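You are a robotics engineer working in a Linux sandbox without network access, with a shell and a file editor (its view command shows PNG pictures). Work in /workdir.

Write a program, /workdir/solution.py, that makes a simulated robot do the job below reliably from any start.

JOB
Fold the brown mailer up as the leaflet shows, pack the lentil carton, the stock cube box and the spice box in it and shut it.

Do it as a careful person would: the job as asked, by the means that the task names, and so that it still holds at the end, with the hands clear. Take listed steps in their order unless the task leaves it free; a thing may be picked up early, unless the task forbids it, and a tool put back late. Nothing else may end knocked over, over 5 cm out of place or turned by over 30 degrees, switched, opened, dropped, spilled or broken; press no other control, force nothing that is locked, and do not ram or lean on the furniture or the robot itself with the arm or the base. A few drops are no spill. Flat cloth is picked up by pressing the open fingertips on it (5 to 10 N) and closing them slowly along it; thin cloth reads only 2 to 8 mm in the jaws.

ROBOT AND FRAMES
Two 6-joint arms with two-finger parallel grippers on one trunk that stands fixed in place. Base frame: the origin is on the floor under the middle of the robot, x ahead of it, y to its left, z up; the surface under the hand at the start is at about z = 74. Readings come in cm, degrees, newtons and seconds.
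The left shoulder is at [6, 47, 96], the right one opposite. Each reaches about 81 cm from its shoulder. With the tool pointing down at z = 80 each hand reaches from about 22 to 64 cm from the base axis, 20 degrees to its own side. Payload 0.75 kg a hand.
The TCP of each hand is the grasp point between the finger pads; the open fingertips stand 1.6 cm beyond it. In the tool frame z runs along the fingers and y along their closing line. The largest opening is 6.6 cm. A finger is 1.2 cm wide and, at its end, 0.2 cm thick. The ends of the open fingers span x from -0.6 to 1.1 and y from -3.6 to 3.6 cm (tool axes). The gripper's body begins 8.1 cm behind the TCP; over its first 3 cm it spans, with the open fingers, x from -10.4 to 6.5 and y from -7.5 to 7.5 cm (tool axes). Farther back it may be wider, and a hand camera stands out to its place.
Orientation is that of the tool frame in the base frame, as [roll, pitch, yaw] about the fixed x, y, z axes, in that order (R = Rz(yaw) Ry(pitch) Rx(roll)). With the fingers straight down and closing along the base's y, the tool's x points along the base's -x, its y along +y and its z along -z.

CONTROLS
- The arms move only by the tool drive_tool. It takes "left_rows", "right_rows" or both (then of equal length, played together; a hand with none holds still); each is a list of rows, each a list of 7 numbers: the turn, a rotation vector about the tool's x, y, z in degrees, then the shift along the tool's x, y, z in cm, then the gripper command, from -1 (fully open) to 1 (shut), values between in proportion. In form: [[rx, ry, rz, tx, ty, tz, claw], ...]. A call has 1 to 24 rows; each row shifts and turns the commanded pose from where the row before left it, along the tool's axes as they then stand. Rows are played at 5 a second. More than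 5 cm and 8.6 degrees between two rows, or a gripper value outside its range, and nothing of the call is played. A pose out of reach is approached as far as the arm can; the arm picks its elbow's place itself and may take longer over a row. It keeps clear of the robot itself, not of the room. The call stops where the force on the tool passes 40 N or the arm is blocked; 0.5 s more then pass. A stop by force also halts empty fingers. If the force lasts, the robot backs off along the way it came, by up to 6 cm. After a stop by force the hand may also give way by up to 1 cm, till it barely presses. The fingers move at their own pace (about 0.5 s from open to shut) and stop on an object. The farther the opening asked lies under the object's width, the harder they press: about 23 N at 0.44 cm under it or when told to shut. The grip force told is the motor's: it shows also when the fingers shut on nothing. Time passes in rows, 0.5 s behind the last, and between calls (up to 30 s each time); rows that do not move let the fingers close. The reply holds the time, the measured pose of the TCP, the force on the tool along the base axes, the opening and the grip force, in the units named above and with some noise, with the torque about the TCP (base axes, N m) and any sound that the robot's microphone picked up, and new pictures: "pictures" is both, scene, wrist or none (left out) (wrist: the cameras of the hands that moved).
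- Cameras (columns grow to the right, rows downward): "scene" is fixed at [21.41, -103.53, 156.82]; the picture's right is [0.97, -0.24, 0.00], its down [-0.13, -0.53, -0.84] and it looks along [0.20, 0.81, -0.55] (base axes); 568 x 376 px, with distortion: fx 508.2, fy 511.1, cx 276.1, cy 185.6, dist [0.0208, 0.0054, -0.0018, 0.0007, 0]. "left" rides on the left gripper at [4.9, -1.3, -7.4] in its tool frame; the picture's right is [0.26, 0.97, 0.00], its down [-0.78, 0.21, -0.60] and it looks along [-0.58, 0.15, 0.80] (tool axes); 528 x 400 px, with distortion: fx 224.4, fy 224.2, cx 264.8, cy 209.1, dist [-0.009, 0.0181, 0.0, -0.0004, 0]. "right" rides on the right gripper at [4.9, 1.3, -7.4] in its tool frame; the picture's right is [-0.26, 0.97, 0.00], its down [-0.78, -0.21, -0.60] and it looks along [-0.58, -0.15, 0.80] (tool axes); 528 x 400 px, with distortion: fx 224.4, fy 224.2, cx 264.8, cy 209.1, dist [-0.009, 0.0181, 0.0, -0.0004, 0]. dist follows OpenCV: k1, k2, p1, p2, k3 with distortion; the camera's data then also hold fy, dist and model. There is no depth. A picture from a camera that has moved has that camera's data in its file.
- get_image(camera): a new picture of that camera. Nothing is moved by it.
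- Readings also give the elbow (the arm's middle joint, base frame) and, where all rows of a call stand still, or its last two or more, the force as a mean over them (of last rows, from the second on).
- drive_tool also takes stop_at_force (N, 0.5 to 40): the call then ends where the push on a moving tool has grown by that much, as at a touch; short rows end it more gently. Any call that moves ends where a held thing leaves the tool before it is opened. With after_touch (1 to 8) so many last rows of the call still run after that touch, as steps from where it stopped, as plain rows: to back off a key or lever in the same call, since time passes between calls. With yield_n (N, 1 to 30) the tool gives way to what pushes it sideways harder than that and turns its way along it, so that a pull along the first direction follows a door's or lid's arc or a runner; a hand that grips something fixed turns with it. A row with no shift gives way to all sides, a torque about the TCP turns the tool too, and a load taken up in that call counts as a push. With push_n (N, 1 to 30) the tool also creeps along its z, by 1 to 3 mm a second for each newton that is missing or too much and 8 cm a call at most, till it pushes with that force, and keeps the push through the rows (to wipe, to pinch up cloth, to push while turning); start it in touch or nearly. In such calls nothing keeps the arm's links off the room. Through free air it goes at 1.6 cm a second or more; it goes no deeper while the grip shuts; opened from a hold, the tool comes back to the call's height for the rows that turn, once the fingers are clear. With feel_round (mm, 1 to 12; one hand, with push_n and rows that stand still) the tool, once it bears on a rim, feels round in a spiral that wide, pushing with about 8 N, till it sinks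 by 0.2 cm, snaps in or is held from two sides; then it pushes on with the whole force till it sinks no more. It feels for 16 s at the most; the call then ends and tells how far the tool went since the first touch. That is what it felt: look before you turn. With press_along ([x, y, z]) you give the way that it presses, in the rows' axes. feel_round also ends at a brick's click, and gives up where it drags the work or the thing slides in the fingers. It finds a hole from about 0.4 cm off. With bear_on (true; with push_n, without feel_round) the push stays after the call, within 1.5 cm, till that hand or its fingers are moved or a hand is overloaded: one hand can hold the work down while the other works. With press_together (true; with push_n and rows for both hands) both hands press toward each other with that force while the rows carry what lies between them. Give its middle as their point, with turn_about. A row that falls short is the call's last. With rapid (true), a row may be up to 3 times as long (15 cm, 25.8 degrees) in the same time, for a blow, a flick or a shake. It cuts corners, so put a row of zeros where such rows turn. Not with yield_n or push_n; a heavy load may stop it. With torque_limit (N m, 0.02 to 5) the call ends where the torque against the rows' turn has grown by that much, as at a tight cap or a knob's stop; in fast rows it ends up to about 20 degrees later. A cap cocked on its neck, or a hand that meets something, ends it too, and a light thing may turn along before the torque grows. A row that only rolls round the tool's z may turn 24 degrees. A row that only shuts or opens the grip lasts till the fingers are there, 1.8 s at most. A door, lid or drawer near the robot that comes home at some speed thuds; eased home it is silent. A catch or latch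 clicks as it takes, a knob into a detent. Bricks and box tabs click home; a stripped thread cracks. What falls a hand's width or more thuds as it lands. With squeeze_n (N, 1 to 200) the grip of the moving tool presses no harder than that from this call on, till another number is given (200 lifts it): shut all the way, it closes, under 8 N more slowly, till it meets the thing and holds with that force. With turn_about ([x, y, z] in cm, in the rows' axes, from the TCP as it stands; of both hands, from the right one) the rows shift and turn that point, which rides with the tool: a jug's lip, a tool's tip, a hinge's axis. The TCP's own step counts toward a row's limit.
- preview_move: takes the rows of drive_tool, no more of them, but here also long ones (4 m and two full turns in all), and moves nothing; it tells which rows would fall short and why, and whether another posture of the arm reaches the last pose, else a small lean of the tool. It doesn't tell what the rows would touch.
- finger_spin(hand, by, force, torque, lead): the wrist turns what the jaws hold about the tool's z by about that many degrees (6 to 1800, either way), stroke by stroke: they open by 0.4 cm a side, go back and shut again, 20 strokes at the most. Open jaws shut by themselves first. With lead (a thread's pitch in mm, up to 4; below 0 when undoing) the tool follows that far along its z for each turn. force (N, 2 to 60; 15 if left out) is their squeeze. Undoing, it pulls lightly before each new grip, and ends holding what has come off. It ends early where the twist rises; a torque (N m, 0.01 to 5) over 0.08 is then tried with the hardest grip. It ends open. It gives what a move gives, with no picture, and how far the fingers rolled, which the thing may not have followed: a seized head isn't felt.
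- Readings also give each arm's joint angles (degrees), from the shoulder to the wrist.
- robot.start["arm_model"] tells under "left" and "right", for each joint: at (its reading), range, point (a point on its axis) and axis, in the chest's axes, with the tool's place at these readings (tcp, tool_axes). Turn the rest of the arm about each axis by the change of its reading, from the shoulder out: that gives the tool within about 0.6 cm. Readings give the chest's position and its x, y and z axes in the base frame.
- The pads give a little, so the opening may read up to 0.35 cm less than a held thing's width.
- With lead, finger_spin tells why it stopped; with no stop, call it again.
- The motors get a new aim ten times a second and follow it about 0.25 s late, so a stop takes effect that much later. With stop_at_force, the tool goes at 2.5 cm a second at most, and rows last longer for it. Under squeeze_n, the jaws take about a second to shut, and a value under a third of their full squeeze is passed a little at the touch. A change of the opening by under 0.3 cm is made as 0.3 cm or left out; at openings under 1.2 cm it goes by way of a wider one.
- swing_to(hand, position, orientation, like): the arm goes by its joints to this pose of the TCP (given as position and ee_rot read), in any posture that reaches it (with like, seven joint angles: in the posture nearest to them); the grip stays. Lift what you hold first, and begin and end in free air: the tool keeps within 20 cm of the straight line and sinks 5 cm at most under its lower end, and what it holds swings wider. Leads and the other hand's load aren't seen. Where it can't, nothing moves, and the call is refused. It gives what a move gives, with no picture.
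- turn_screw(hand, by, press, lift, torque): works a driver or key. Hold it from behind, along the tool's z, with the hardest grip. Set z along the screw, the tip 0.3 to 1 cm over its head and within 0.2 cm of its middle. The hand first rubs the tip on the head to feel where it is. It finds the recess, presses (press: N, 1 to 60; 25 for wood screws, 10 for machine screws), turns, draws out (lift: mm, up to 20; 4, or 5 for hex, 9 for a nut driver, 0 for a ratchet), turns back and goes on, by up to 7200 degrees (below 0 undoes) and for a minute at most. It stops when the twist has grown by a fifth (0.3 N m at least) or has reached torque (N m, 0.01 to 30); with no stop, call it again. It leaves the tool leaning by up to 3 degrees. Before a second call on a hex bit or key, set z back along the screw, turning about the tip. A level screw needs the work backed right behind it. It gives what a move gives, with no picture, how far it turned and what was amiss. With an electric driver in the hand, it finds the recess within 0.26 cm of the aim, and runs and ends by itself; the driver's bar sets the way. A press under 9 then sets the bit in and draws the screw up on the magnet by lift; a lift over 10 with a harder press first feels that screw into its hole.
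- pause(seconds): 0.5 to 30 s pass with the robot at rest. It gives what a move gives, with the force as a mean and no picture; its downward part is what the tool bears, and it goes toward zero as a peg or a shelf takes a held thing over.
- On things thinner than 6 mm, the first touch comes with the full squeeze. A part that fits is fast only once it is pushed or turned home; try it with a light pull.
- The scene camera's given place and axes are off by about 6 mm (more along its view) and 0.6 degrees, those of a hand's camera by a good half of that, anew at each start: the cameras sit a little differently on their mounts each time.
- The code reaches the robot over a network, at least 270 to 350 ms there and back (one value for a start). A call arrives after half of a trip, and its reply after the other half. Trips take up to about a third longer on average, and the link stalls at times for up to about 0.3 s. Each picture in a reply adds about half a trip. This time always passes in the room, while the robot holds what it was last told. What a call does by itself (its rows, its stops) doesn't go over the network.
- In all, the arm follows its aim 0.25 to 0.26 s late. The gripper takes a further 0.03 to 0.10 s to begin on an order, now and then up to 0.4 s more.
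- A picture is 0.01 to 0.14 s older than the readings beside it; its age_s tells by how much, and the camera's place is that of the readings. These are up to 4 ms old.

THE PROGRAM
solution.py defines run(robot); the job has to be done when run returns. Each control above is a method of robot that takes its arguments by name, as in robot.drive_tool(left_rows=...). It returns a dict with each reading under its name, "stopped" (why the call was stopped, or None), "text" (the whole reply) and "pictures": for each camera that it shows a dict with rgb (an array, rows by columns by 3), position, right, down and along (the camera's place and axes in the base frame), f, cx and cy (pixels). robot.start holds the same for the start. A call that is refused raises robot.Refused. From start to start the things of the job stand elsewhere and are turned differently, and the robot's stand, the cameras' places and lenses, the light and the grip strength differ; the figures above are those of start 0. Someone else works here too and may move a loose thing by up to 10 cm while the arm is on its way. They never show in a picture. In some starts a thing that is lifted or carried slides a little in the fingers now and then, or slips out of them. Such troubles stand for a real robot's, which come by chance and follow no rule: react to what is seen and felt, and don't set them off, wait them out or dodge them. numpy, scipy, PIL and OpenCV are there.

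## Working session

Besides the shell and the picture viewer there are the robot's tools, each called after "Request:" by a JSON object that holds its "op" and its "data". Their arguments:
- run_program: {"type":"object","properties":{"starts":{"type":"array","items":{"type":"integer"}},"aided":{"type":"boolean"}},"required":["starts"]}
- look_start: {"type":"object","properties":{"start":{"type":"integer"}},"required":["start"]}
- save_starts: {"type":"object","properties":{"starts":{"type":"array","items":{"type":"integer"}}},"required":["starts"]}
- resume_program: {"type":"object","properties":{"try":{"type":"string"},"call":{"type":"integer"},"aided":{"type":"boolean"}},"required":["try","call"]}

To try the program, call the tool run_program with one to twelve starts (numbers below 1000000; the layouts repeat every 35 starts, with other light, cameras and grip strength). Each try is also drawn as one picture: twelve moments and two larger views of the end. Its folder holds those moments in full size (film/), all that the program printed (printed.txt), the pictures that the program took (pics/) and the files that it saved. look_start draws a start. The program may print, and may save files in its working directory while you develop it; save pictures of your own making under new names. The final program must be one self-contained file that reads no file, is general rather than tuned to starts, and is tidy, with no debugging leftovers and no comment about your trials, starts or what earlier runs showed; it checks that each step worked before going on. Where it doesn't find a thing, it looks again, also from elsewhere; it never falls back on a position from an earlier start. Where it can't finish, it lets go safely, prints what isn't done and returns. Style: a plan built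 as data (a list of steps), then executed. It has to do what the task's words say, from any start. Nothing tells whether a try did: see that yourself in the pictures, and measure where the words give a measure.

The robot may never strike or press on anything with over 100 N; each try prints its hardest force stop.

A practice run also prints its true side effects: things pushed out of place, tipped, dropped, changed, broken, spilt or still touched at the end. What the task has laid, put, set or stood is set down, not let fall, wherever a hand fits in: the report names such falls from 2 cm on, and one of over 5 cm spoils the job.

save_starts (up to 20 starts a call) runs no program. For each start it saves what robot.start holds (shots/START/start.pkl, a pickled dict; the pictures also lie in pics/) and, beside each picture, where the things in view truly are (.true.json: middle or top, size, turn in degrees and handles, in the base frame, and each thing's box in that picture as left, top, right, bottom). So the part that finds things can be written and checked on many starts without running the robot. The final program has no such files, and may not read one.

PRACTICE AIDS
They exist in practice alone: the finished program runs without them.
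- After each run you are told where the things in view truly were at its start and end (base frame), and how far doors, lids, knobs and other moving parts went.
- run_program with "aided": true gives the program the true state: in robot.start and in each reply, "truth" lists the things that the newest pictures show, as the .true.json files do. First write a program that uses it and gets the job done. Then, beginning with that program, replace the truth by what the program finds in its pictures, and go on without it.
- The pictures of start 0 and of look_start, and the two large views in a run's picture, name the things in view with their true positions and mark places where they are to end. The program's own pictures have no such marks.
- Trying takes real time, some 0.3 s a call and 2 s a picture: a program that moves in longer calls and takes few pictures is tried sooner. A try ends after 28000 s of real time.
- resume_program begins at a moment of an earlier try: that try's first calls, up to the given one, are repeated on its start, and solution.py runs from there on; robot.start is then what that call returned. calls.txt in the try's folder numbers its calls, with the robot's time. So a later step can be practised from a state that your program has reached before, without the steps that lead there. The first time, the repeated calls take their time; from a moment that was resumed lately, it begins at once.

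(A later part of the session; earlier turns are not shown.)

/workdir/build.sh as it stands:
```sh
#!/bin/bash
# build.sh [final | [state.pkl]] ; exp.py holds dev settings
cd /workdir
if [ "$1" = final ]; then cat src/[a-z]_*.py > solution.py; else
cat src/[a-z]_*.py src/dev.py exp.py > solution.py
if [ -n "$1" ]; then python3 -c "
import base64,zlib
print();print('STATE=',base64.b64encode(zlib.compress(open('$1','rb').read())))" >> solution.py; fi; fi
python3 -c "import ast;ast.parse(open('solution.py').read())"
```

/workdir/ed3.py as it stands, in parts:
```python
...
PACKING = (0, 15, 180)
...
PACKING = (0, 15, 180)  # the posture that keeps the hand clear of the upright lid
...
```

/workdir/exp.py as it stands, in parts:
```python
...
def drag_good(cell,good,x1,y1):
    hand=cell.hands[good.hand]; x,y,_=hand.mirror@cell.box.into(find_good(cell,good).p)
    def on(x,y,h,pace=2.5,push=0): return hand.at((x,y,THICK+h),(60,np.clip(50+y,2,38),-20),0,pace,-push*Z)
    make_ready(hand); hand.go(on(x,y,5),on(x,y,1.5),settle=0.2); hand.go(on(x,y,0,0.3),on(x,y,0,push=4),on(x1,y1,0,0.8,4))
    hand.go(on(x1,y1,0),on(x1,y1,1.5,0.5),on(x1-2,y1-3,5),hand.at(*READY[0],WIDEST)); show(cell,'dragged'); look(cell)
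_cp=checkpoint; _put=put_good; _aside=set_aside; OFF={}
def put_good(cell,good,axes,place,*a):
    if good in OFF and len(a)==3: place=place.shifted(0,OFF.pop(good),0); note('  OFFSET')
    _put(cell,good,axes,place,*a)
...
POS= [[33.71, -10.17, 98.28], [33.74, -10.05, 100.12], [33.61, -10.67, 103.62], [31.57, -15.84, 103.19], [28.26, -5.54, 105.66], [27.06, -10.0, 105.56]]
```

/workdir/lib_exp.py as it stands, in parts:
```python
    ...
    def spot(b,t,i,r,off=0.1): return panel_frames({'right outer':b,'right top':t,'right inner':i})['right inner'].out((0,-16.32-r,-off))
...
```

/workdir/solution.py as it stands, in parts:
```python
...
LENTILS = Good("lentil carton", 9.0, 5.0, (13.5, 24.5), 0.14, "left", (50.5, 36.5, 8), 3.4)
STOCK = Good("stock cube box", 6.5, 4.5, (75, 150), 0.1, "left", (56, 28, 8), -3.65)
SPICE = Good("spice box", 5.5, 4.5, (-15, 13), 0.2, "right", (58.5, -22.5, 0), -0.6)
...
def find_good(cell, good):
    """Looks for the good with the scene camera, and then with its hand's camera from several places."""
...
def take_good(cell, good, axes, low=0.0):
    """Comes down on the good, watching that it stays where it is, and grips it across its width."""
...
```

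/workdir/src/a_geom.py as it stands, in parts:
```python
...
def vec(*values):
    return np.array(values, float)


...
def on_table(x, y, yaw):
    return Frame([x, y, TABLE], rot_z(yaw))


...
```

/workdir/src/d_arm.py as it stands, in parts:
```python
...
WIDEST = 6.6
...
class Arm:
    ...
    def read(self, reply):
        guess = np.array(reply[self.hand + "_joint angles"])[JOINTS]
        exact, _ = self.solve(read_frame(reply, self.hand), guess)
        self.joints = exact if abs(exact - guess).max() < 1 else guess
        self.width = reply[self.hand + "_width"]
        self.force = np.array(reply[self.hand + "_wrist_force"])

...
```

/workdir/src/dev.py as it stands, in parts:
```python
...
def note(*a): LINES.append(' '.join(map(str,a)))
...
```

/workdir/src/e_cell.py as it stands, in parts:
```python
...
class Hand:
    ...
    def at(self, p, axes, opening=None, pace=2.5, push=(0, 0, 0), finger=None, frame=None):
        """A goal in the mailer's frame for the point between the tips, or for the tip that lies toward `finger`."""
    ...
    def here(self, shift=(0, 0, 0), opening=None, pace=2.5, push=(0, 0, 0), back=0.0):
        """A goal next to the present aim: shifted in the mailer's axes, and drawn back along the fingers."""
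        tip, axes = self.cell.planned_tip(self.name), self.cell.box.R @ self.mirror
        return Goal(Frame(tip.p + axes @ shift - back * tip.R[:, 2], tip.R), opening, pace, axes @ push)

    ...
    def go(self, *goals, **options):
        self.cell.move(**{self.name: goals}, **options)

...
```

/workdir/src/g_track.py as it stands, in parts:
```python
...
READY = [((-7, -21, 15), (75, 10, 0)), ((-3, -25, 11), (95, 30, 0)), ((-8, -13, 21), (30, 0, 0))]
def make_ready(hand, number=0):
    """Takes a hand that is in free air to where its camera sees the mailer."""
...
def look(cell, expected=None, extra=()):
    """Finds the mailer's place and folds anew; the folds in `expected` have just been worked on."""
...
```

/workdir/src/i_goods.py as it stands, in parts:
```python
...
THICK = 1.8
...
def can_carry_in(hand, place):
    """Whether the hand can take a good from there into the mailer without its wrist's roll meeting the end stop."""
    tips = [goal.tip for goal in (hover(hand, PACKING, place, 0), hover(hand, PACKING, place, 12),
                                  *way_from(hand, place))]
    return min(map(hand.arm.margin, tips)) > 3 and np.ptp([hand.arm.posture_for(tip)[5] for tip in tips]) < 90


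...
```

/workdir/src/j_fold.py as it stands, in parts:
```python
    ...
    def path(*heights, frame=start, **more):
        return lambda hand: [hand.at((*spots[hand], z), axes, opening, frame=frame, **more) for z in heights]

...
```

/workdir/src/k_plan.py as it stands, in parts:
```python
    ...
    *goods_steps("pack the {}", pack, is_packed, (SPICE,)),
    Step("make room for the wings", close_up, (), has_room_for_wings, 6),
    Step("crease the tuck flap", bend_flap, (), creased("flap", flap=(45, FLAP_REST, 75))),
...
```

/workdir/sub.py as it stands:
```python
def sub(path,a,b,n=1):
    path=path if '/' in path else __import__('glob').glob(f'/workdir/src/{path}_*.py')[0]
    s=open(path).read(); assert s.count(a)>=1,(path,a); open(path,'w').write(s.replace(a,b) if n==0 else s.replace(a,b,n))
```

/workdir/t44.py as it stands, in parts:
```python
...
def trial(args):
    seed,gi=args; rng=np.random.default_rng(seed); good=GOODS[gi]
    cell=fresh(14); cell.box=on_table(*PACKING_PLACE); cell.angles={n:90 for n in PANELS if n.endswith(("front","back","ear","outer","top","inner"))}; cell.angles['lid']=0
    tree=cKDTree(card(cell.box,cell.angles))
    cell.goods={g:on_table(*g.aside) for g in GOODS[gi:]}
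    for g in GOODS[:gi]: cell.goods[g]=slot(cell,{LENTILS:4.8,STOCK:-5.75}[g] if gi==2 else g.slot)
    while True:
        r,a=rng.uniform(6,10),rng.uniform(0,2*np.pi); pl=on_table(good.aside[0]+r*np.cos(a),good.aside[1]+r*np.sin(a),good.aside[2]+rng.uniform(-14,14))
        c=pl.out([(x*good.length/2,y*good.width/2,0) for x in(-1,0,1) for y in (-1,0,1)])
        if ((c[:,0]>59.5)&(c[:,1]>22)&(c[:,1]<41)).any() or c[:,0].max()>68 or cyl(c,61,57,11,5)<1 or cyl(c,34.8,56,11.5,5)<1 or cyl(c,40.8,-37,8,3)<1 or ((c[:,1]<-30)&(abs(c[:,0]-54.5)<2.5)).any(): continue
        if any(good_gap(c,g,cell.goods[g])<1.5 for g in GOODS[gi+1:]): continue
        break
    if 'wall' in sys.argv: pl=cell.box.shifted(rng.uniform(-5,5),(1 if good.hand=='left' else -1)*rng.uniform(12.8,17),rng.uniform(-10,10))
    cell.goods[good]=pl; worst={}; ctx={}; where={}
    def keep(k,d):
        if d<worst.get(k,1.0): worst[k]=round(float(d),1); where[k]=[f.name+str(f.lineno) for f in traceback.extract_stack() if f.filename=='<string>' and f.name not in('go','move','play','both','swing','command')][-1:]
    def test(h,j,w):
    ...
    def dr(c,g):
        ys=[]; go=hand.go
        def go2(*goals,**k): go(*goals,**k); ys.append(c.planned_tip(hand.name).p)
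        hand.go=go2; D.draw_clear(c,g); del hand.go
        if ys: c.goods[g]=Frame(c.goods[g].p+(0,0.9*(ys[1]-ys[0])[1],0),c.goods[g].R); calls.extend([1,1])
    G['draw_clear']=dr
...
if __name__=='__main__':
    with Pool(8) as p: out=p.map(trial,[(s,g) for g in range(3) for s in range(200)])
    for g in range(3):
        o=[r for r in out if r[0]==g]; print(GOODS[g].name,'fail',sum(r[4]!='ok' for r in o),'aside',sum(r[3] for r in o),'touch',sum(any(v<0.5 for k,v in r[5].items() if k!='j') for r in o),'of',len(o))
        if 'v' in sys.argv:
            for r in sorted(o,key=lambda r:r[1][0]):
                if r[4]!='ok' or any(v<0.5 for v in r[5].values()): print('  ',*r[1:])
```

```bash
cd /workdir && cp -r src old/src_099 && cat > /tmp/e.py <<'EOF'
import sys; sys.path.insert(0,'/workdir')
from sub import sub
sub('i','''    inmost, outmost = -22.5 + 0.6 * max(0, x - 14), -38 - 0.7 * max(0, x - 5)
''','''    behind_lid = 0.6 * max(0, x - 14) if can_carry_in(hand, cell.goods[good]) else 0
    inmost, outmost = -22.5 + behind_lid, -38 - 0.7 * max(0, x - 5)
''')
sub('i','''    end = np.clip(y, outmost + 2.5, inmost - 1.5)
''','''    end, far = np.clip(y, outmost + 2.5, inmost - 1.5), np.clip(x - 19, 0, 9)
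''')
sub('i','''(75, 44 + y, -20), 0, pace, -push * Z)''','''(75 - 3 * far, 44 + y + 1.2 * far, -20), 0, pace, -push * Z)''')
EOF
python3 /tmp/e.py && cp t44.py t46.py && python3 - <<'EOF'
s=open('/workdir/t46.py').read()
s=s.replace("r,a=rng.uniform(6,10),rng.uniform(0,2*np.pi);","r,a=rng.uniform(4,10),(rng.uniform(-0.3,1.7) if good.hand=='right' else rng.uniform(-1.7,0.3));").replace("for g in range(3) for s in range(200)","for g in (1,2) for s in range(90)").replace("for g in range(3):\n        o=","for g in (1,2):\n        o=")
s=s.replace("wrist","wrist")
open('/workdir/t46.py','w').write(s)
EOF
python3 t46.py v 2>&1 | cut -c1-190 > /tmp/new.txt; cp src/i_goods.py /tmp/i_new.py; cp old/src_099/i_goods.py src/; python3 t46.py v 2>&1 | cut -c1-190 > /tmp/old.txt; cp /tmp/i_new.py src/i_goods.py; echo NEW; grep -v "^ .*{'leaf': 0.[34]} " /tmp/new.txt; echo OLD; grep -v "^ .*{'leaf': 0.[34]} " /tmp/old.txt
```

```text
NEW
stock cube box fail 0 aside 124 touch 55 of 90
   [54.9 18.6] 7 2 ok {'leaf': 0.2} {'leaf': ['draw_clear1360']}
   [55.3 20.8] 10 2 ok {'leaf': 0.2} {'leaf': ['draw_clear1360']}
   [55.7 20.1] -5 2 ok {'leaf': 0.2} {'leaf': ['draw_clear1360']}
   [55.7 19.8] 21 2 ok {'leaf': 0.1} {'leaf': ['draw_clear1360']}
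   [56.1 18.6] 13 2 ok {'leaf': 0.2} {'leaf': ['draw_clear1360']}
   [56.8 20. ] 19 2 ok {'leaf': 0.2} {'leaf': ['draw_clear1360']}
   [56.8 19.7] -3 2 ok {'leaf': 0.2} {'leaf': ['draw_clear1360']}
   [57.9 18.4] 18 2 ok {'leaf': 0.3, 'card': 1.0} {'leaf': ['draw_clear1360'], 'card': ['take_good1207']}
   [58.3 19.5] -4 2 ok {'leaf': 0.2} {'leaf': ['draw_clear1360']}
   [58.4 18.9] 11 2 ok {'leaf': 0.2} {'leaf': ['draw_clear1360']}
   [58.7 18.7] 17 2 ok {'leaf': 0.2, 'card': 0.9} {'leaf': ['draw_clear1360'], 'card': ['take_good1207']}
   [58.8 18.5] 18 2 ok {'leaf': 0.3, 'card': 0.9} {'leaf': ['draw_clear1362'], 'card': ['take_good1207']}
   [59.  18.6] -5 2 ok {'leaf': 0.2} {'leaf': ['draw_clear1360']}
spice box fail 0 aside 98 touch 0 of 90
OLD
stock cube box fail 0 aside 124 touch 55 of 90
   [54.9 18.6] 7 2 ok {'leaf': 0.2} {'leaf': ['draw_clear1359']}
   [55.3 20.8] 10 2 ok {'leaf': 0.2} {'leaf': ['draw_clear1359']}
   [55.7 20.1] -5 2 ok {'leaf': 0.2} {'leaf': ['draw_clear1359']}
   [55.7 19.8] 21 2 ok {'leaf': 0.1} {'leaf': ['draw_clear1359']}
   [56.1 18.6] 13 2 ok {'leaf': 0.2} {'leaf': ['draw_clear1359']}
   [56.8 20. ] 19 2 ok {'leaf': 0.2} {'leaf': ['draw_clear1359']}
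   [56.8 19.7] -3 2 ok {'leaf': 0.2} {'leaf': ['draw_clear1359']}
   [57.9 18.4] 18 2 ok {'leaf': 0.3, 'card': 1.0} {'leaf': ['draw_clear1359'], 'card': ['take_good1207']}
   [58.3 19.5] -4 2 ok {'leaf': 0.1} {'leaf': ['draw_clear1359']}
   [58.7 18.7] 17 2 ok {'leaf': 0.3, 'card': 0.9} {'leaf': ['draw_clear1359'], 'card': ['take_good1207']}
   [58.8 18.5] 18 2 ok {'leaf': 0.3, 'card': 0.9} {'leaf': ['draw_clear1359'], 'card': ['take_good1207']}
   [59.  18.6] -5 2 ok {'leaf': 0.2} {'leaf': ['draw_clear1359']}
spice box fail 0 aside 83 touch 0 of 90
```

```bash
cd /workdir && cat > /tmp/e.py <<'EOF'
import sys; sys.path.insert(0,'/workdir')
from sub import sub
sub('i','''    end, far = np.clip(y, outmost + 2.5, inmost - 1.5), np.clip(x - 19, 0, 9)

    def on_top(y, height, pace=2.5, push=0):
        return hand.at((x, y, THICK + height), (75 - 3 * far, 44 + y + 1.2 * far, -20), 0, pace, -push * Z)
    make_ready(hand)
    hand.go(on_top(y - 2, 5), on_top(y, 1.5), settle=0.2)
    hand.go(on_top(y, 0, 0.3), on_top(y, 0, push=4), on_top(end, 0, 0.8, 4))
    hand.go(on_top(end, 0), on_top(end, 1.5, 0.5), on_top(end + 1, 5), hand.at(*READY[0], WIDEST))
''','''    start, end = vec(x, y), vec(min(x, 13), np.clip(y, outmost + 2.5, -24))

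    def on_top(spot, height, pace=2.5, push=0):
        far = np.clip(spot[0] - 19, 0, 9)
        return hand.at((*spot, THICK + height), (75 - 3 * far, 44 + spot[1] + 1.2 * far, -20), 0, pace, -push * Z)
    make_ready(hand)
    hand.go(on_top((end[0], min(y - 2, -21)), 5), on_top(start, 3), on_top(start, 1.5), settle=0.2)
    hand.go(on_top(start, 0, 0.3), on_top(start, 0, push=4), on_top(end, 0, 0.8, 4))
    hand.go(on_top(end, 0), on_top(end, 1.5, 0.5), on_top(end + (0, 1), 5), hand.at(*READY[0], WIDEST))
''')
EOF
python3 /tmp/e.py && python3 - <<'EOF'
for f in ('t44.py','t46.py'):
    s=open('/workdir/'+f).read()
    s=s.replace("c.goods[g].p+(0,0.9*(ys[1]-ys[0])[1],0)","c.goods[g].p+0.9*(ys[1]-ys[0])*(1,1,0)").replace("worst.get(k,1.0)","worst.get(k,1.5)").replace("v<0.5 for k,v in r[5].items() if k!='j'","v<(1.1 if k in('card','leaf') else 0.5) for k,v in r[5].items() if k!='j'").replace("any(v<0.5 for v in r[5].values())","any(v<(1.1 if k in('card','leaf') else 0.5) for k,v in r[5].items())")
    open('/workdir/'+f,'w').write(s)
EOF
grep -n "^def vec" -A2 src/a_geom.py; python3 t46.py v 2>&1 | cut -c1-170 > /tmp/new.txt; cp src/i_goods.py /tmp/i_new.py; cp old/src_099/i_goods.py src/; python3 t46.py 2>&1 | cut -c1-190 > /tmp/old.txt; cp /tmp/i_new.py src/i_goods.py; echo NEW; cat /tmp/new.txt | awk '/box fail/ || NR%2==0' | head -50; echo OLD; cat /tmp/old.txt
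```

```text
27:def vec(*values):
28-    return np.array(values, float)
29-
NEW
stock cube box fail 0 aside 124 touch 17 of 90
   [55.9 20.9] -5 2 ok {'leaf': 0.9} {'leaf': ['draw_clear1361']}
   [56.3 20.5] 7 2 ok {'leaf': 0.5} {'leaf': ['draw_clear1361']}
   [56.5 20.4] 21 2 ok {'leaf': 0.6} {'leaf': ['draw_clear1361']}
   [56.8 20. ] 19 2 ok {'leaf': 0.8} {'leaf': ['draw_clear1361']}
   [58.3 19.5] -4 2 ok {'leaf': 1.0} {'leaf': ['draw_clear1361']}
   [59. 19.] -6 2 ok {'leaf': 0.8} {'leaf': ['draw_clear1361']}
   [59.1 19. ] -4 0 ok {'leaf': 0.7} {'leaf': ['pack1393']}
   [60.4 19.2] 7 0 ok {'leaf': 0.8} {'leaf': ['pack1393']}
   [60.7 19.4] 3 0 ok {'leaf': 0.4} {'leaf': ['pack1393']}
spice box fail 0 aside 98 touch 0 of 90
OLD
stock cube box fail 0 aside 124 touch 66 of 90
spice box fail 0 aside 83 touch 5 of 90
```

```bash
cd /workdir && sed -i 's/for s in range(200)/for s in range(80)/' t44.py && (python3 t44.py v 2>&1 | cut -c1-150 | grep -v "'cover': 0\.[0-4]} {'cover': \['draw" ; python3 t44.py v wall | cut -c1-150 | awk '/ fail /|| !/ ok / || NR%4==0') | head -60; cp src/i_goods.py /tmp/i_new.py; cp old/src_099/i_goods.py src/; echo OLD; python3 t44.py;  python3 t44.py wall; cp /tmp/i_new.py src/i_goods.py
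```

```text
lentil carton fail 0 aside 67 touch 9 of 80
stock cube box fail 0 aside 30 touch 6 of 80
   [48.8 22.4] 14 2 ok {'card': 0.9} {'card': ['pack1393']}
   [48.9 24.8] 19 0 ok {'card': 0.9} {'card': ['take_good1214']}
   [49.8 23.7] 8 0 ok {'card': 1.0} {'card': ['take_good1207']}
   [50.1 23. ] 15 0 ok {'card': 0.6} {'card': ['take_good1213']}
   [54.6 21.7] 3 2 ok {'leaf': 0.4} {'leaf': ['draw_clear1361']}
   [55.7 34.5] 5 0 ok {'leaf': 1.0} {'leaf': ['take_good1215']}
spice box fail 0 aside 72 touch 0 of 80
lentil carton fail 0 aside 160 touch 0 of 80
stock cube box fail 0 aside 160 touch 0 of 80
spice box fail 0 aside 160 touch 0 of 80
OLD
lentil carton fail 0 aside 67 touch 9 of 80
stock cube box fail 0 aside 30 touch 12 of 80
spice box fail 0 aside 68 touch 0 of 80
lentil carton fail 0 aside 160 touch 0 of 80
stock cube box fail 0 aside 160 touch 0 of 80
spice box fail 0 aside 160 touch 0 of 80
```

```bash
cd /workdir && python3 - <<'EOF'
s=open('exp.py').read()
i,j=s.index('_cp=checkpoint'),s.index('POS=')
s=s[:i]+'''_cp=checkpoint; LAST=24
def move_good(cell,good,x,y,yaw):
    hand=cell.hands[good.hand]; find_good(cell,good); take_good(cell,good,PACKING); to=on_table(x,y,yaw)
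    hand.go(hand.here(2.8*Z,pace=1),hand.at((0,0,3.4),PACKING,frame=to),carrying=True); put_good(cell,good,PACKING,to); hand.go(hand.here((-4,-5,3))); look(cell)
def checkpoint(cell,n):
    x,y,z=cell.robot.start['right_position']; P=np.array(POS); k=np.linalg.norm(P-(x,y,z),axis=1).argmin()
    if n==0: note('scenario',k)
    if k==1 and n==21: look(cell); move_good(cell,STOCK,56.5,20,0)
    if k==1 and n==23: look(cell); drag_good(cell,SPICE,24.5,-16.5)
    if k==3 and n==20: drag_good(cell,LENTILS,7,-42)
    if k==3 and n==23: look(cell); drag_good(cell,SPICE,17,-14.5)
    if k==4 and n==21: look(cell); move_good(cell,STOCK,58,18.7,10)
    if k==4 and n==23: look(cell); drag_good(cell,SPICE,26.5,-18)
    _cp(cell,n)
'''+s[j:]
open('exp.py','w').write(s)
EOF
./build.sh
```

```text
(no output)
```

Request:
{"op": "run_program", "data": {"starts": [1,3,4], "aided": true}}

```text
start 1: the program ran to its end; ended at 1287 s after 671 calls; force stops 0; side effects: none; picture: runs/100_start1/film.png
truly, at the start (base frame, cm): brown mailer middle [31.2, -1.5, 74.1], turned -68.0 degrees; lentil carton middle [43.7, 27.7, 74.9], turned -89.0 degrees; brown mailer inside top [31.6, -1.4, 74.3], turned -68.0 degrees; stock cube box middle [53.2, 21.8, 74.9], turned -88.0 degrees; spice box middle [54.1, -15.7, 74.9], turned -126.0 degrees; brown mailer right outer wall middle [36.1, -13.3, 74.1], turned to -0.0 degrees (shut 90.0, open 0.0); brown mailer right wall top middle [37.3, -16.3, 74.1], turned to 0.0 degrees (shut 90.0, open 0.0); brown mailer right front ear middle [27.8, -16.0, 74.1], turned to -0.0 degrees (shut 90.0, open 0.0); brown mailer right inner wall middle [38.5, -19.2, 74.1], turned to 0.0 degrees (shut 90.0, open 0.0); brown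 mailer right back ear middle [43.8, -9.4, 74.1], turned to 0.0 degrees (shut 90.0, open 0.0); brown mailer left back ear middle [34.6, 13.0, 74.1], turned to 0.0 degrees (shut 90.0, open 0.0); brown mailer left wall top middle [25.1, 13.3, 74.1], turned to 0.0 degrees (shut 90.0, open 0.0); brown mailer left outer wall middle [26.3, 10.3, 74.1], turned to -0.0 degrees (shut 90.0, open 0.0); brown mailer front wall middle [23.1, -4.9, 74.1], turned to 0.0 degrees (shut 90.0, open 0.0); brown mailer left inner wall middle [23.9, 16.2, 74.1], turned to 0.0 degrees (shut 90.0, open 0.0); brown mailer back wall middle [39.3, 1.9, 74.1], turned to -0.0 degrees (shut 90.0, open 0.0)
truly, at the end (base frame, cm): brown mailer middle [39.5, 1.8, 74.1], turned -89.0 degrees; lentil carton middle [39.8, 6.2, 75.2], turned -89.0 degrees; brown mailer inside top [39.9, 1.8, 74.3], turned -89.0 degrees; stock cube box middle [40.5, -3.0, 75.2], turned -89.0 degrees; spice box middle [40.0, 1.5, 75.2], turned -89.0 degrees; brown mailer left wall top middle [39.3, 11.3, 80.0], turned to 85.4 degrees (shut 90.0, open 0.0); brown mailer left lid wing middle [45.2, 12.8, 85.8], turned to 1.2 degrees (shut 90.0, open 0.0); brown mailer left front ear middle [36.0, 11.2, 76.9], turned to 89.5 degrees (shut 90.0, open 0.0); brown mailer left outer wall middle [39.3, 11.6, 77.1], turned to 89.5 degrees (shut 90.0, open 0.0); brown mailer left inner wall middle [39.3, 10.9, 77.2], turned to 93.9 degrees (shut 90.0, open 0.0); brown mailer right lid wing middle [45.8, -8.9, 85.8], turned to -1.0 degrees (shut 90.0, open 0.0); brown mailer right wall top middle [39.8, -7.7, 80.0], turned to 81.5 degrees (shut 90.0, open 0.0); brown mailer right outer wall middle [39.8, -8.1, 77.1], turned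 to 89.6 degrees (shut 90.0, open 0.0); brown mailer right inner wall middle [39.8, -7.3, 77.2], turned to 97.7 degrees (shut 90.0, open 0.0); brown mailer right back ear middle [43.1, -7.6, 76.9], turned to 89.5 degrees (shut 90.0, open 0.0); eight-sided hub middle [26.0, -38.5, 77.9], turned -90.0 degrees
truly, parts that move: brown mailer right outer wall turns from 90 (shut) to 0 (open) degrees: -0 at the start, -0.2 to 90.5 on the way, 89.6 at the end; brown mailer right wall top turns from 90 (shut) to 0 (open) degrees: 0 at the start, -0.1 to 98.6 on the way, 81.5 at the end; brown mailer right front ear turns from 90 (shut) to 0 (open) degrees: -0 at the start, -37.5 to 160.5 on the way, 89.5 at the end; brown mailer right inner wall turns from 90 (shut) to 0 (open) degrees: 0 at the start, 0 to 109 on the way, 97.7 at the end; brown mailer right back ear turns from 90 (shut) to 0 (open) degrees: 0 at the start, -13.3 to 160.4 on the way, 89.5 at the end; brown mailer left back ear turns from 90 (shut) to 0 (open) degrees: 0 at the start, -35 to 163.9 on the way, 89.5 at the end; brown mailer left wall top turns from 90 (shut) to 0 (open) degrees: 0 at the start, -0.1 to 98.2 on the way, 85.4 at the end; brown mailer left outer wall turns from 90 (shut) to 0 (open) degrees: -0 at the start, -0.5 to 90.5 on the way, 89.5 at the end
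done

start 3: the program ran to its end; ended at 1212 s after 603 calls; force stops 0; side effects: none; picture: runs/100_start3/film.png
truly, at the start (base frame, cm): brown mailer middle [36.3, -7.9, 74.1], turned -66.0 degrees; lentil carton middle [42.5, 26.2, 74.9], turned -60.0 degrees; brown mailer inside top [36.7, -7.7, 74.3], turned -66.0 degrees; stock cube box middle [46.7, 18.0, 74.9], turned -91.0 degrees; spice box middle [54.0, -23.8, 74.9], turned -83.0 degrees; brown mailer front wall middle [28.3, -11.5, 74.1], turned to 0.0 degrees (shut 90.0, open 0.0); brown mailer right front ear middle [33.4, -22.5, 74.1], turned to -0.0 degrees (shut 90.0, open 0.0); brown mailer left wall top middle [29.7, 6.7, 74.1], turned to 0.0 degrees (shut 90.0, open 0.0); brown mailer left inner wall middle [28.4, 9.6, 74.1], turned to 0.0 degrees (shut 90.0, open 0.0); brown mailer left back ear middle [39.2, 6.7, 74.1], turned to 0.0 degrees (shut 90.0, open 0.0); brown mailer left outer wall middle [31.0, 3.7, 74.1], turned to -0.0 degrees (shut 90.0, open 0.0); brown mailer right outer wall middle [41.6, -19.5, 74.1], turned to -0.0 degrees (shut 90.0, open 0.0); brown mailer right wall top middle [42.9, -22.4, 74.1], turned to 0.0 degrees (shut 90.0, open 0.0); brown mailer right inner wall middle [44.2, -25.3, 74.1], turned to 0.0 degrees (shut 90.0, open 0.0); brown mailer left lid wing middle [47.8, 9.2, 74.1], turned to 0.0 degrees (shut 90.0, open 0.0); brown mailer left front ear middle [23.4, -0.4, 74.1], turned to -0.0 degrees (shut 90.0, open 0.0)
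truly, at the end (base frame, cm): brown mailer middle [38.6, 1.4, 74.1], turned -91.0 degrees; lentil carton middle [38.5, 5.8, 75.2], turned -92.0 degrees; brown mailer inside top [39.0, 1.4, 74.3], turned -91.0 degrees; stock cube box middle [38.9, -3.4, 75.2], turned -92.0 degrees; spice box middle [38.8, 1.1, 75.2], turned -92.0 degrees; brown mailer left wall top middle [38.8, 10.9, 80.0], turned to 84.5 degrees (shut 90.0, open 0.0); brown mailer left lid wing middle [44.7, 12.1, 85.8], turned to 1.2 degrees (shut 90.0, open 0.0); brown mailer left front ear middle [35.4, 10.9, 76.9], turned to 89.6 degrees (shut 90.0, open 0.0); brown mailer left outer wall middle [38.8, 11.2, 77.1], turned to 89.6 degrees (shut 90.0, open 0.0); brown mailer left inner wall middle [38.7, 10.5, 77.2], turned to 95.0 degrees (shut 90.0, open 0.0); brown mailer right lid wing middle [44.4, -9.6, 85.8], turned to -1.0 degrees (shut 90.0, open 0.0); brown mailer right wall top middle [38.4, -8.1, 80.0], turned to 80.7 degrees (shut 90.0, open 0.0); brown mailer right outer wall middle [38.4, -8.5, 77.1], turned to 89.6 degrees (shut 90.0, open 0.0); brown mailer right inner wall middle [38.4, -7.8, 77.2], turned to 98.5 degrees (shut 90.0, open 0.0); eight-sided hub middle [26.0, -38.5, 77.9], turned -90.0 degrees; brown mailer lid middle [44.5, 1.3, 85.7], turned to 0.3 degrees (shut 90.0, open 0.0)
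truly, parts that move: brown mailer front wall turns from 90 (shut) to 0 (open) degrees: 0 at the start, 0 to 149 on the way, 89.6 at the end; brown mailer right front ear turns from 90 (shut) to 0 (open) degrees: -0 at the start, -36.8 to 159 on the way, 89.5 at the end; brown mailer left wall top turns from 90 (shut) to 0 (open) degrees: 0 at the start, 0 to 98.7 on the way, 84.5 at the end; brown mailer left inner wall turns from 90 (shut) to 0 (open) degrees: 0 at the start, -0.2 to 111.6 on the way, 95 at the end; brown mailer left back ear turns from 90 (shut) to 0 (open) degrees: 0 at the start, -39.3 to 163.8 on the way, 89.6 at the end; brown mailer left outer wall turns from 90 (shut) to 0 (open) degrees: -0 at the start, -0.2 to 90.6 on the way, 89.6 at the end; brown mailer right outer wall turns from 90 (shut) to 0 (open) degrees: -0 at the start, -0.2 to 90.5 on the way, 89.6 at the end; brown mailer right wall top turns from 90 (shut) to 0 (open) degrees: 0 at the start, -0.1 to 98.8 on the way, 80.7 at the end
done

start 4: the program ran to its end; ended at 1276 s after 637 calls; force stops 0; side effects: none; picture: runs/100_start4/film.png
truly, at the start (base frame, cm): brown mailer middle [32.6, 4.9, 74.1], turned -109.0 degrees; lentil carton middle [48.7, 27.8, 74.9], turned -96.0 degrees; brown mailer inside top [33.0, 4.8, 74.3], turned -109.0 degrees; stock cube box middle [51.7, 17.3, 74.9], turned -76.0 degrees; spice box middle [42.0, -19.0, 74.9], turned -110.0 degrees; brown mailer left inner wall middle [38.9, 23.0, 74.1], turned to 0.0 degrees (shut 90.0, open 0.0); brown mailer left wall top middle [37.9, 20.0, 74.1], turned to 0.0 degrees (shut 90.0, open 0.0); brown mailer left outer wall middle [36.8, 16.9, 74.1], turned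 to -0.0 degrees (shut 90.0, open 0.0); brown mailer left front ear middle [28.4, 19.2, 74.1], turned to -0.0 degrees (shut 90.0, open 0.0); brown mailer left back ear middle [44.8, 13.5, 74.1], turned to 0.0 degrees (shut 90.0, open 0.0); brown mailer front wall middle [24.3, 7.8, 74.1], turned to 0.0 degrees (shut 90.0, open 0.0); brown mailer left lid wing middle [52.8, 9.4, 74.1], turned to 0.0 degrees (shut 90.0, open 0.0); brown mailer right outer wall middle [28.4, -7.1, 74.1], turned to -0.0 degrees (shut 90.0, open 0.0); brown mailer right wall top middle [27.4, -10.2, 74.1], turned to 0.0 degrees (shut 90.0, open 0.0); brown mailer right inner wall middle [26.3, -13.2, 74.1], turned to 0.0 degrees (shut 90.0, open 0.0); brown mailer back wall middle [41.0, 2.0, 74.1], turned to -0.0 degrees (shut 90.0, open 0.0)
truly, at the end (base frame, cm): brown mailer middle [39.5, 1.0, 74.1], turned -93.0 degrees; lentil carton middle [40.2, 5.5, 75.2], turned -93.0 degrees; brown mailer inside top [39.9, 1.0, 74.3], turned -93.0 degrees; stock cube box middle [39.3, -3.7, 75.2], turned -93.0 degrees; spice box middle [39.8, 0.8, 75.2], turned -93.0 degrees; brown mailer left wall top middle [40.0, 10.5, 79.9], turned to 91.5 degrees (shut 90.0, open 0.0); brown mailer left lid wing middle [46.0, 11.5, 85.8], turned to 0.7 degrees (shut 90.0, open 0.0); brown mailer left front ear middle [36.7, 10.7, 76.9], turned to 89.5 degrees (shut 90.0, open 0.0); brown mailer left outer wall middle [40.0, 10.9, 77.1], turned to 89.5 degrees (shut 90.0, open 0.0); brown mailer left inner wall middle [40.0, 10.2, 77.1], turned to 87.8 degrees (shut 90.0, open 0.0); brown mailer left back ear middle [43.3, 10.4, 76.9], turned to 89.5 degrees (shut 90.0, open 0.0); brown mailer right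 lid wing middle [45.0, -10.1, 85.8], turned to -1.1 degrees (shut 90.0, open 0.0); brown mailer right wall top middle [39.0, -8.5, 80.0], turned to 81.2 degrees (shut 90.0, open 0.0); brown mailer right outer wall middle [39.0, -8.8, 77.1], turned to 89.6 degrees (shut 90.0, open 0.0); brown mailer right inner wall middle [39.1, -8.1, 77.2], turned to 98.0 degrees (shut 90.0, open 0.0); eight-sided hub middle [26.0, -38.5, 77.9], turned -90.0 degrees
truly, parts that move: brown mailer left inner wall turns from 90 (shut) to 0 (open) degrees: 0 at the start, 0 to 109.5 on the way, 87.8 at the end; brown mailer left wall top turns from 90 (shut) to 0 (open) degrees: 0 at the start, -0.2 to 98.7 on the way, 91.5 at the end; brown mailer left outer wall turns from 90 (shut) to 0 (open) degrees: -0 at the start, -0.2 to 90.6 on the way, 89.5 at the end; brown mailer left front ear turns from 90 (shut) to 0 (open) degrees: -0 at the start, -26.8 to 166.5 on the way, 89.5 at the end; brown mailer left back ear turns from 90 (shut) to 0 (open) degrees: 0 at the start, -37.9 to 163.5 on the way, 89.5 at the end; brown mailer front wall turns from 90 (shut) to 0 (open) degrees: 0 at the start, 0 to 147.5 on the way, 89.6 at the end; brown mailer left lid wing turns from 90 (shut) to 0 (open) degrees: 0 at the start, 0 to 1.5 on the way, 0.7 at the end; brown mailer right outer wall turns from 90 (shut) to 0 (open) degrees: -0 at the start, -0.2 to 90.5 on the way, 89.6 at the end
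done
```

```bash
cd /workdir && for r in 1 3 4; do echo == $r; sed -n '/^20 /,$p' runs/100_start$r/dev.txt | grep -E "inside|^2[0-9] |FAIL|STOP|CRASH|look|(spice|stock|lenti) s" | cut -c1-100; done; ./build.sh final
```

```text
== 1
20 pack the lentil carton #421
  lenti s [50.9 36.2] 8 s0.64 err [ 0.4 -0.3] -1
  inside q[0.98] err [ 0.  -0.2] -0.0 le 1.1..6.1
  look [39.2  1.7] 1.0 q[0.8] err [ 0.2 -0. ] 0.3 Lt=90/82 Li=90/98 Rt=90/81 Ri=90/99
  stock s [56.1 27.8] 8 s0.70 err [ 0.2 -0.2] 1
  look [39.1  1.6] 1.0 q[0.79] err [ 0.1 -0. ] 0.3 Lt=90/82 Li=90/98 Rt=90/81 Ri=90/99
21 pack the stock cube box #477
  stock s [56.5 19.8] 0 s0.70 err [ 0.2 -0.2] -0
  stock s [52.8 24.9] 0 s0.69 err [ 0.2 -0.2] 1
  look [39.2  1.7] 1.1 q[0.8] err [0.2 0. ] 0.4 Lt=90/82 Li=90/98 Rt=90/81 Ri=90/99
  inside q[0.99] err [ 0.  -0.2] 0.1 le 1.0..6.2 st -5.6..-1.1
22 make room between them #513
  inside q[0.94] err [ 0.1 -0.2] -0.3 le 2.3..7.3 st -8.0..-3.4
  look [39.3  1.5] 1.2 q[0.8] err [ 0.2 -0.1] 0.1 Lt=90/82 Li=90/98 Rt=90/81 Ri=90/98
  spice s [50.  -2.5] 25 s-0.00 err [-8.  19.6] 24
  look [39.3  1.5] 1.2 q[0.79] err [ 0.2 -0. ] 0.1 Lt=90/82 Li=90/98 Rt=90/81 Ri=90/98
23 pack the spice box #556
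  spice s [ 64.4 -14.8] -0 s0.74 err [ 0.1 -0.3] 1
  spice s [50.5 -1.2] -30 s-0.00 err [ 2.8 19.9] -45
  look [39.2  1.5] 1.2 q[0.78] err [ 0.1 -0. ] 0.1 Lt=90/82 Li=90/98 Rt=90/81 Ri=90/98
  inside q[0.95] err [ 0.1 -0.2] -0.3 le 2.9..7.9 st -8.5..-4.0 sp -2.7..1.8
24 make room for the wings #594
  inside q[0.96] err [ 0.  -0.2] -0.2 le 1.9..7.1 st -7.6..-3.1 sp -2.8..1.7
  inside q[0.97] err [ 0.  -0.3] -0.1 le 2.1..7.1 st -7.6..-2.1 sp -2.5..2.0
  inside q[0.97] err [ 0.  -0.3] 0.1 le 2.1..7.1 st -7.8..-2.3 sp -2.6..2.0
  inside q[1.0] err [ 0.  -0.2] -0.2 le 2.1..7.2 st -7.1..-2.5 sp -2.5..2.0
== 3
20 pack the lentil carton #432
  lenti s [46.9 43. ] 10 s0.49 err [ 0.4 -0.6] 2
  lenti s [46.9 38.6] 8 s0.63 err [ 0.4 -0.4] -2
  look [39.   1.5] -1.2 q[0.79] err [ 0.2 -0. ] -0.2 Lt=90/82 Li=90/97 Rt=90/81 Ri=90/99
  inside q[1.0] err [ 0.1 -0.2] 0.0 le 0.9..5.9
21 pack the stock cube box #474
  stock s [55.8 28. ] 6 s0.72 err [ 0.2 -0.2] -2
  inside q[0.97] err [-0.  -0.2] -0.0 le 1.0..6.0 st -5.9..-1.4
22 make room between them #500
  inside q[0.98] err [ 0.  -0.1] 0.0 le 2.6..8.1 st -8.1..-3.4
  look [38.9  1.4] -1.1 q[0.75] err [0. 0.] -0.2 Lt=90/84 Li=90/96 Rt=90/81 Ri=90/99
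  spice s [ 58.5 -22.4] 4 s0.70 err [ 0.1 -0.2] 3
  look [38.9  1.4] -1.1 q[0.75] err [0. 0.] -0.2 Lt=90/84 Li=90/96 Rt=90/81 Ri=90/99
23 pack the spice box #542
  spice s [ 55.9 -13.4] 5 s0.69 err [ 0.2 -0. ] 4
  spice s [69.  34.9] 38 s-0.02 err [17.1 56.7] 37
  look [39.   1.4] -1.1 q[0.74] err [0. 0.] -0.2 Lt=90/84 Li=90/96 Rt=90/81 Ri=90/99
  inside q[0.97] err [ 0.  -0.2] -0.0 le 2.9..8.5 st -8.2..-3.7 sp -2.6..1.9
24 make room for the wings #573
  inside q[0.97] err [ 0.  -0.3] 0.1 le 2.1..7.2 st -7.1..-2.5 sp -2.5..2.0
== 4
20 pack the lentil carton #446
  lenti s [50.4 36.6] 4 s0.36 err [0.1 0. ] -4
  inside q[0.97] err [-0.  -0.2] -0.2 le 0.9..5.9
  look [39.2  1.6] -1.3 q[0.66] err [-0.2 -0.1] -0.4 Rt=90/81 Ri=90/98
  stock s [55.8 28.1] 7 s0.78 err [0.1 0.1] -1
  look [39.1  0.7] -3.4 q[0.69] err [-0.2 -0.1] -0.3 Rt=90/81 Ri=90/98
21 pack the stock cube box #505
  stock s [57.9 18.9] 11 s0.76 err [0.2 0. ] -0
  stock s [54.  22.9] 7 s0.70 err [ 0.3 -0.1] -4
  look [39.4  0.7] -2.3 q[0.68] err [ 0.2 -0. ] 0.8 Rt=90/81 Ri=90/98
  inside q[0.98] err [-0.  -0.3] -0.1 le 1.0..6.0 st -5.9..-1.4
22 make room between them #537
  inside q[0.99] err [-0.  -0.2] 0.0 le 2.4..7.5 st -7.8..-3.2
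  look [39.3  1.1] -2.6 q[0.7] err [ 0.1 -0.1] 0.9 Rt=90/81 Ri=90/98
  spice s [ 58.6 -22. ] -1 s0.70 err [-0. -0.] -2
  look [39.3  1.1] -2.5 q[0.71] err [ 0.1 -0.1] 1.0 Rt=90/81 Ri=90/98
23 pack the spice box #578
  spice s [ 64.9 -18.1] 1 s0.70 err [0.  0.1] -1
  spice s [ 51.8 -22.9] 22 s0.70 err [0.1 0. ] 0
  look [39.3  1.1] -2.4 q[0.68] err [ 0.1 -0.1] 1.1 Rt=90/81 Ri=90/98
  inside q[0.97] err [ 0.  -0.2] -0.3 le 3.3..8.3 st -7.9..-3.4 sp -2.9..2.1
24 make room for the wings #606
  inside q[0.96] err [-0.  -0.3] -0.2 le 2.2..7.2 st -7.0..-2.5 sp -2.4..2.2
```

```bash
cd /workdir && sed -i 's/has_room_for_wings, 6)/has_room_for_wings, 8)/' src/k_plan.py && ./build.sh final && diff old/final_096.py solution.py; awk 'length>120' solution.py | wc -l; grep -nE "truth|pickle|open\(|note\(" solution.py; python3 -m pyflakes solution.py 2>&1 | head; cp solution.py old/final_101.py; cp -r src old/src_101
```

```text
1221,1222c1221,1225
< def put_good(cell, good, axes, place, low=0.0, opening=1.2):
<     """Lowers the good till it rests there, lets go and lifts the fingers clear of it."""
---
> def put_good(cell, good, axes, place, low=0.0, opening=1.2, way_back=()):
>     """Lowers the good till it rests there, lets go and lifts the fingers clear of it.
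> 
>     With a way back, a good that comes down on top of something is returned to where it was taken.
>     """
1228a1232,1235
>     if way_back and hand.held_up > 1:
>         hand.go(over(2.3, pace=0.6), *way_back, carrying=True)
>         put_good(cell, good, axes, cell.goods[good], low)
>         raise Failed(f"something lies where the {good.name} is to go")
1234,1235c1241,1242
< def set_aside(cell, good):
<     """Moves the good out of the room that the folding takes."""
---
> def set_aside(cell, good, ample=20):
>     """Moves the good out of the room that the folding takes; the hand leans to keep ample degrees of joint travel."""
1245c1252,1253
<         return min(20 - 0.1 * abs(lean - 14) - 0.7 * abs(skew), *(hand.arm.margin(pose.tip) for pose in poses))
---
>         liking = 1 - 0.005 * abs(lean - 14) - 0.035 * abs(skew)
>         return min(ample * liking, *(hand.arm.margin(pose.tip) for pose in poses))
1261a1270
> NO_ROOM = 8.5  # from this y of a good's edge on, no fingertip fits between it and the side wall
1342c1351,1352
<     inmost, outmost = -22.5 + 0.6 * max(0, x - 14), -38 - 0.7 * max(0, x - 5)
---
>     behind_lid = 0.6 * max(0, x - 14) if can_carry_in(hand, cell.goods[good]) else 0
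>     inmost, outmost = -22.5 + behind_lid, -38 - 0.7 * max(0, x - 5)
1345c1355
<     end = np.clip(y, outmost + 2.5, inmost - 1.5)
---
>     start, end = vec(x, y), vec(min(x, 13), np.clip(y, outmost + 2.5, -24))
1347,1348c1357,1359
<     def on_top(y, height, pace=2.5, push=0):
<         return hand.at((x, y, THICK + height), (75, 44 + y, -20), 0, pace, -push * Z)
---
>     def on_top(spot, height, pace=2.5, push=0):
>         far = np.clip(spot[0] - 19, 0, 9)
>         return hand.at((*spot, THICK + height), (75 - 3 * far, 44 + spot[1] + 1.2 * far, -20), 0, pace, -push * Z)
1350,1352c1361,1363
<     hand.go(on_top(y - 2, 5), on_top(y, 1.5), settle=0.2)
<     hand.go(on_top(y, 0, 0.3), on_top(y, 0, push=4), on_top(end, 0, 0.8, 4))
<     hand.go(on_top(end, 0), on_top(end, 1.5, 0.5), on_top(end + 1, 5), hand.at(*READY[0], WIDEST))
---
>     hand.go(on_top((end[0], min(y - 2, -21)), 5), on_top(start, 3), on_top(start, 1.5), settle=0.2)
>     hand.go(on_top(start, 0, 0.3), on_top(start, 0, push=4), on_top(end, 0, 0.8, 4))
>     hand.go(on_top(end, 0), on_top(end, 1.5, 0.5), on_top(end + (0, 1), 5), hand.at(*READY[0], WIDEST))
1355a1367,1378
> def bring_to_hand(cell, good):
>     """Finds the good; one that has been shifted is brought back in reach, which must leave the mailer where it is."""
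>     found, box = find_good(cell, good), cell.box
>     draw_clear(cell, good)
>     if not can_carry_in(cell.hands[good.hand], cell.goods[good]):
>         set_aside(cell, good, ample=7)
>     if cell.goods[good] is not found:
>         look(cell)
>         if not near(cell.box, box, 0.8, 3):
>             raise Failed("the mailer has been pushed out of its place")
> 
> 
1366,1369c1389
<         find_good(cell, good)
<         draw_clear(cell, good)
<         if not can_carry_in(hand, cell.goods[good]):
<             set_aside(cell, good)
---
>         bring_to_hand(cell, good)
1372,1373c1392,1394
<     hand.go(*route, hand.at((-0.6, 0, OVER_WALLS), PACKING, frame=place), carrying=True)
<     put_good(cell, good, PACKING, place, low + 0.3 * (good is SPICE), opening)
---
>     route.append(hand.at((-0.6, 0, OVER_WALLS), PACKING, frame=place))
>     hand.go(*route, carrying=True)
>     put_good(cell, good, PACKING, place, low + 0.3 * (good is SPICE), opening, route[::-1])
1410c1431,1434
<     """Pushes those goods in from the side wall, with the hand astride it."""
---
>     """Moves those goods in from the side wall, with the hand astride it.
> 
>     The inner fingertip pushes a good by its side, or draws it by its top where it has no room next to the wall.
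>     """
1413c1437
<         x, gap = corners_in_box(cell, good)[:, 0].mean() + 0.35, edge / 2 + 4.6
---
>         x, gap, top = corners_in_box(cell, good)[:, 0].mean() + 0.35, edge / 2 + 4.6, CARD + THICK
1415,1416c1439,1440
<         def astride(y, z, pace=2.5):
<             return hand.at((x, -y, z), (6.5, *PACKING[1:]), 5, pace, finger=Y)
---
>         def astride(y, z, pace=2.5, push=0):
>             return hand.at((x, -y, z), (6.5, *PACKING[1:]), 5, pace, -push * Z, finger=Y)
1419,1421c1443,1450
<         hand.go(astride(7.9, OVER_WALLS), astride(7.9, 4.5), astride(gap, 2.9), settle=0.12)
<         hand.go(astride(gap, 0.9, 0.4), astride(7.7, 0.9, 0.15), settle=0.1)
<         hand.go(astride(8.1, 2.9, 0.5), astride(8.1, OVER_WALLS))
---
>         if edge < NO_ROOM:
>             hand.go(astride(7.9, OVER_WALLS), astride(7.9, 4.5), astride(gap, 2.9), settle=0.12)
>             hand.go(astride(gap, 0.9, 0.4), astride(7.7, 0.9, 0.15), settle=0.1)
>             hand.go(astride(8.1, 2.9, 0.5), astride(8.1, OVER_WALLS))
>         else:
>             hand.go(astride(7.9, OVER_WALLS), astride(edge - 1, 2.9), settle=0.12)
>             hand.go(astride(edge - 1, top, 0.3), astride(edge - 1, top, push=5), astride(6.1, top, 0.15, 5))
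>             hand.go(astride(6.1, top), astride(6.1, 3.2, 0.5), astride(7.9, OVER_WALLS))
1915c1944
<     return [Step(words.format(good.name), action, (good,), partial(check, good=good), 4) for good in goods]
---
>     return [Step(words.format(good.name), action, (good,), partial(check, good=good), 5) for good in goods]
1952c1981
<     Step("make room for the wings", close_up, (), has_room_for_wings, 6),
---
>     Step("make room for the wings", close_up, (), has_room_for_wings, 8),
0
python3.13: No module named pyflakes
```

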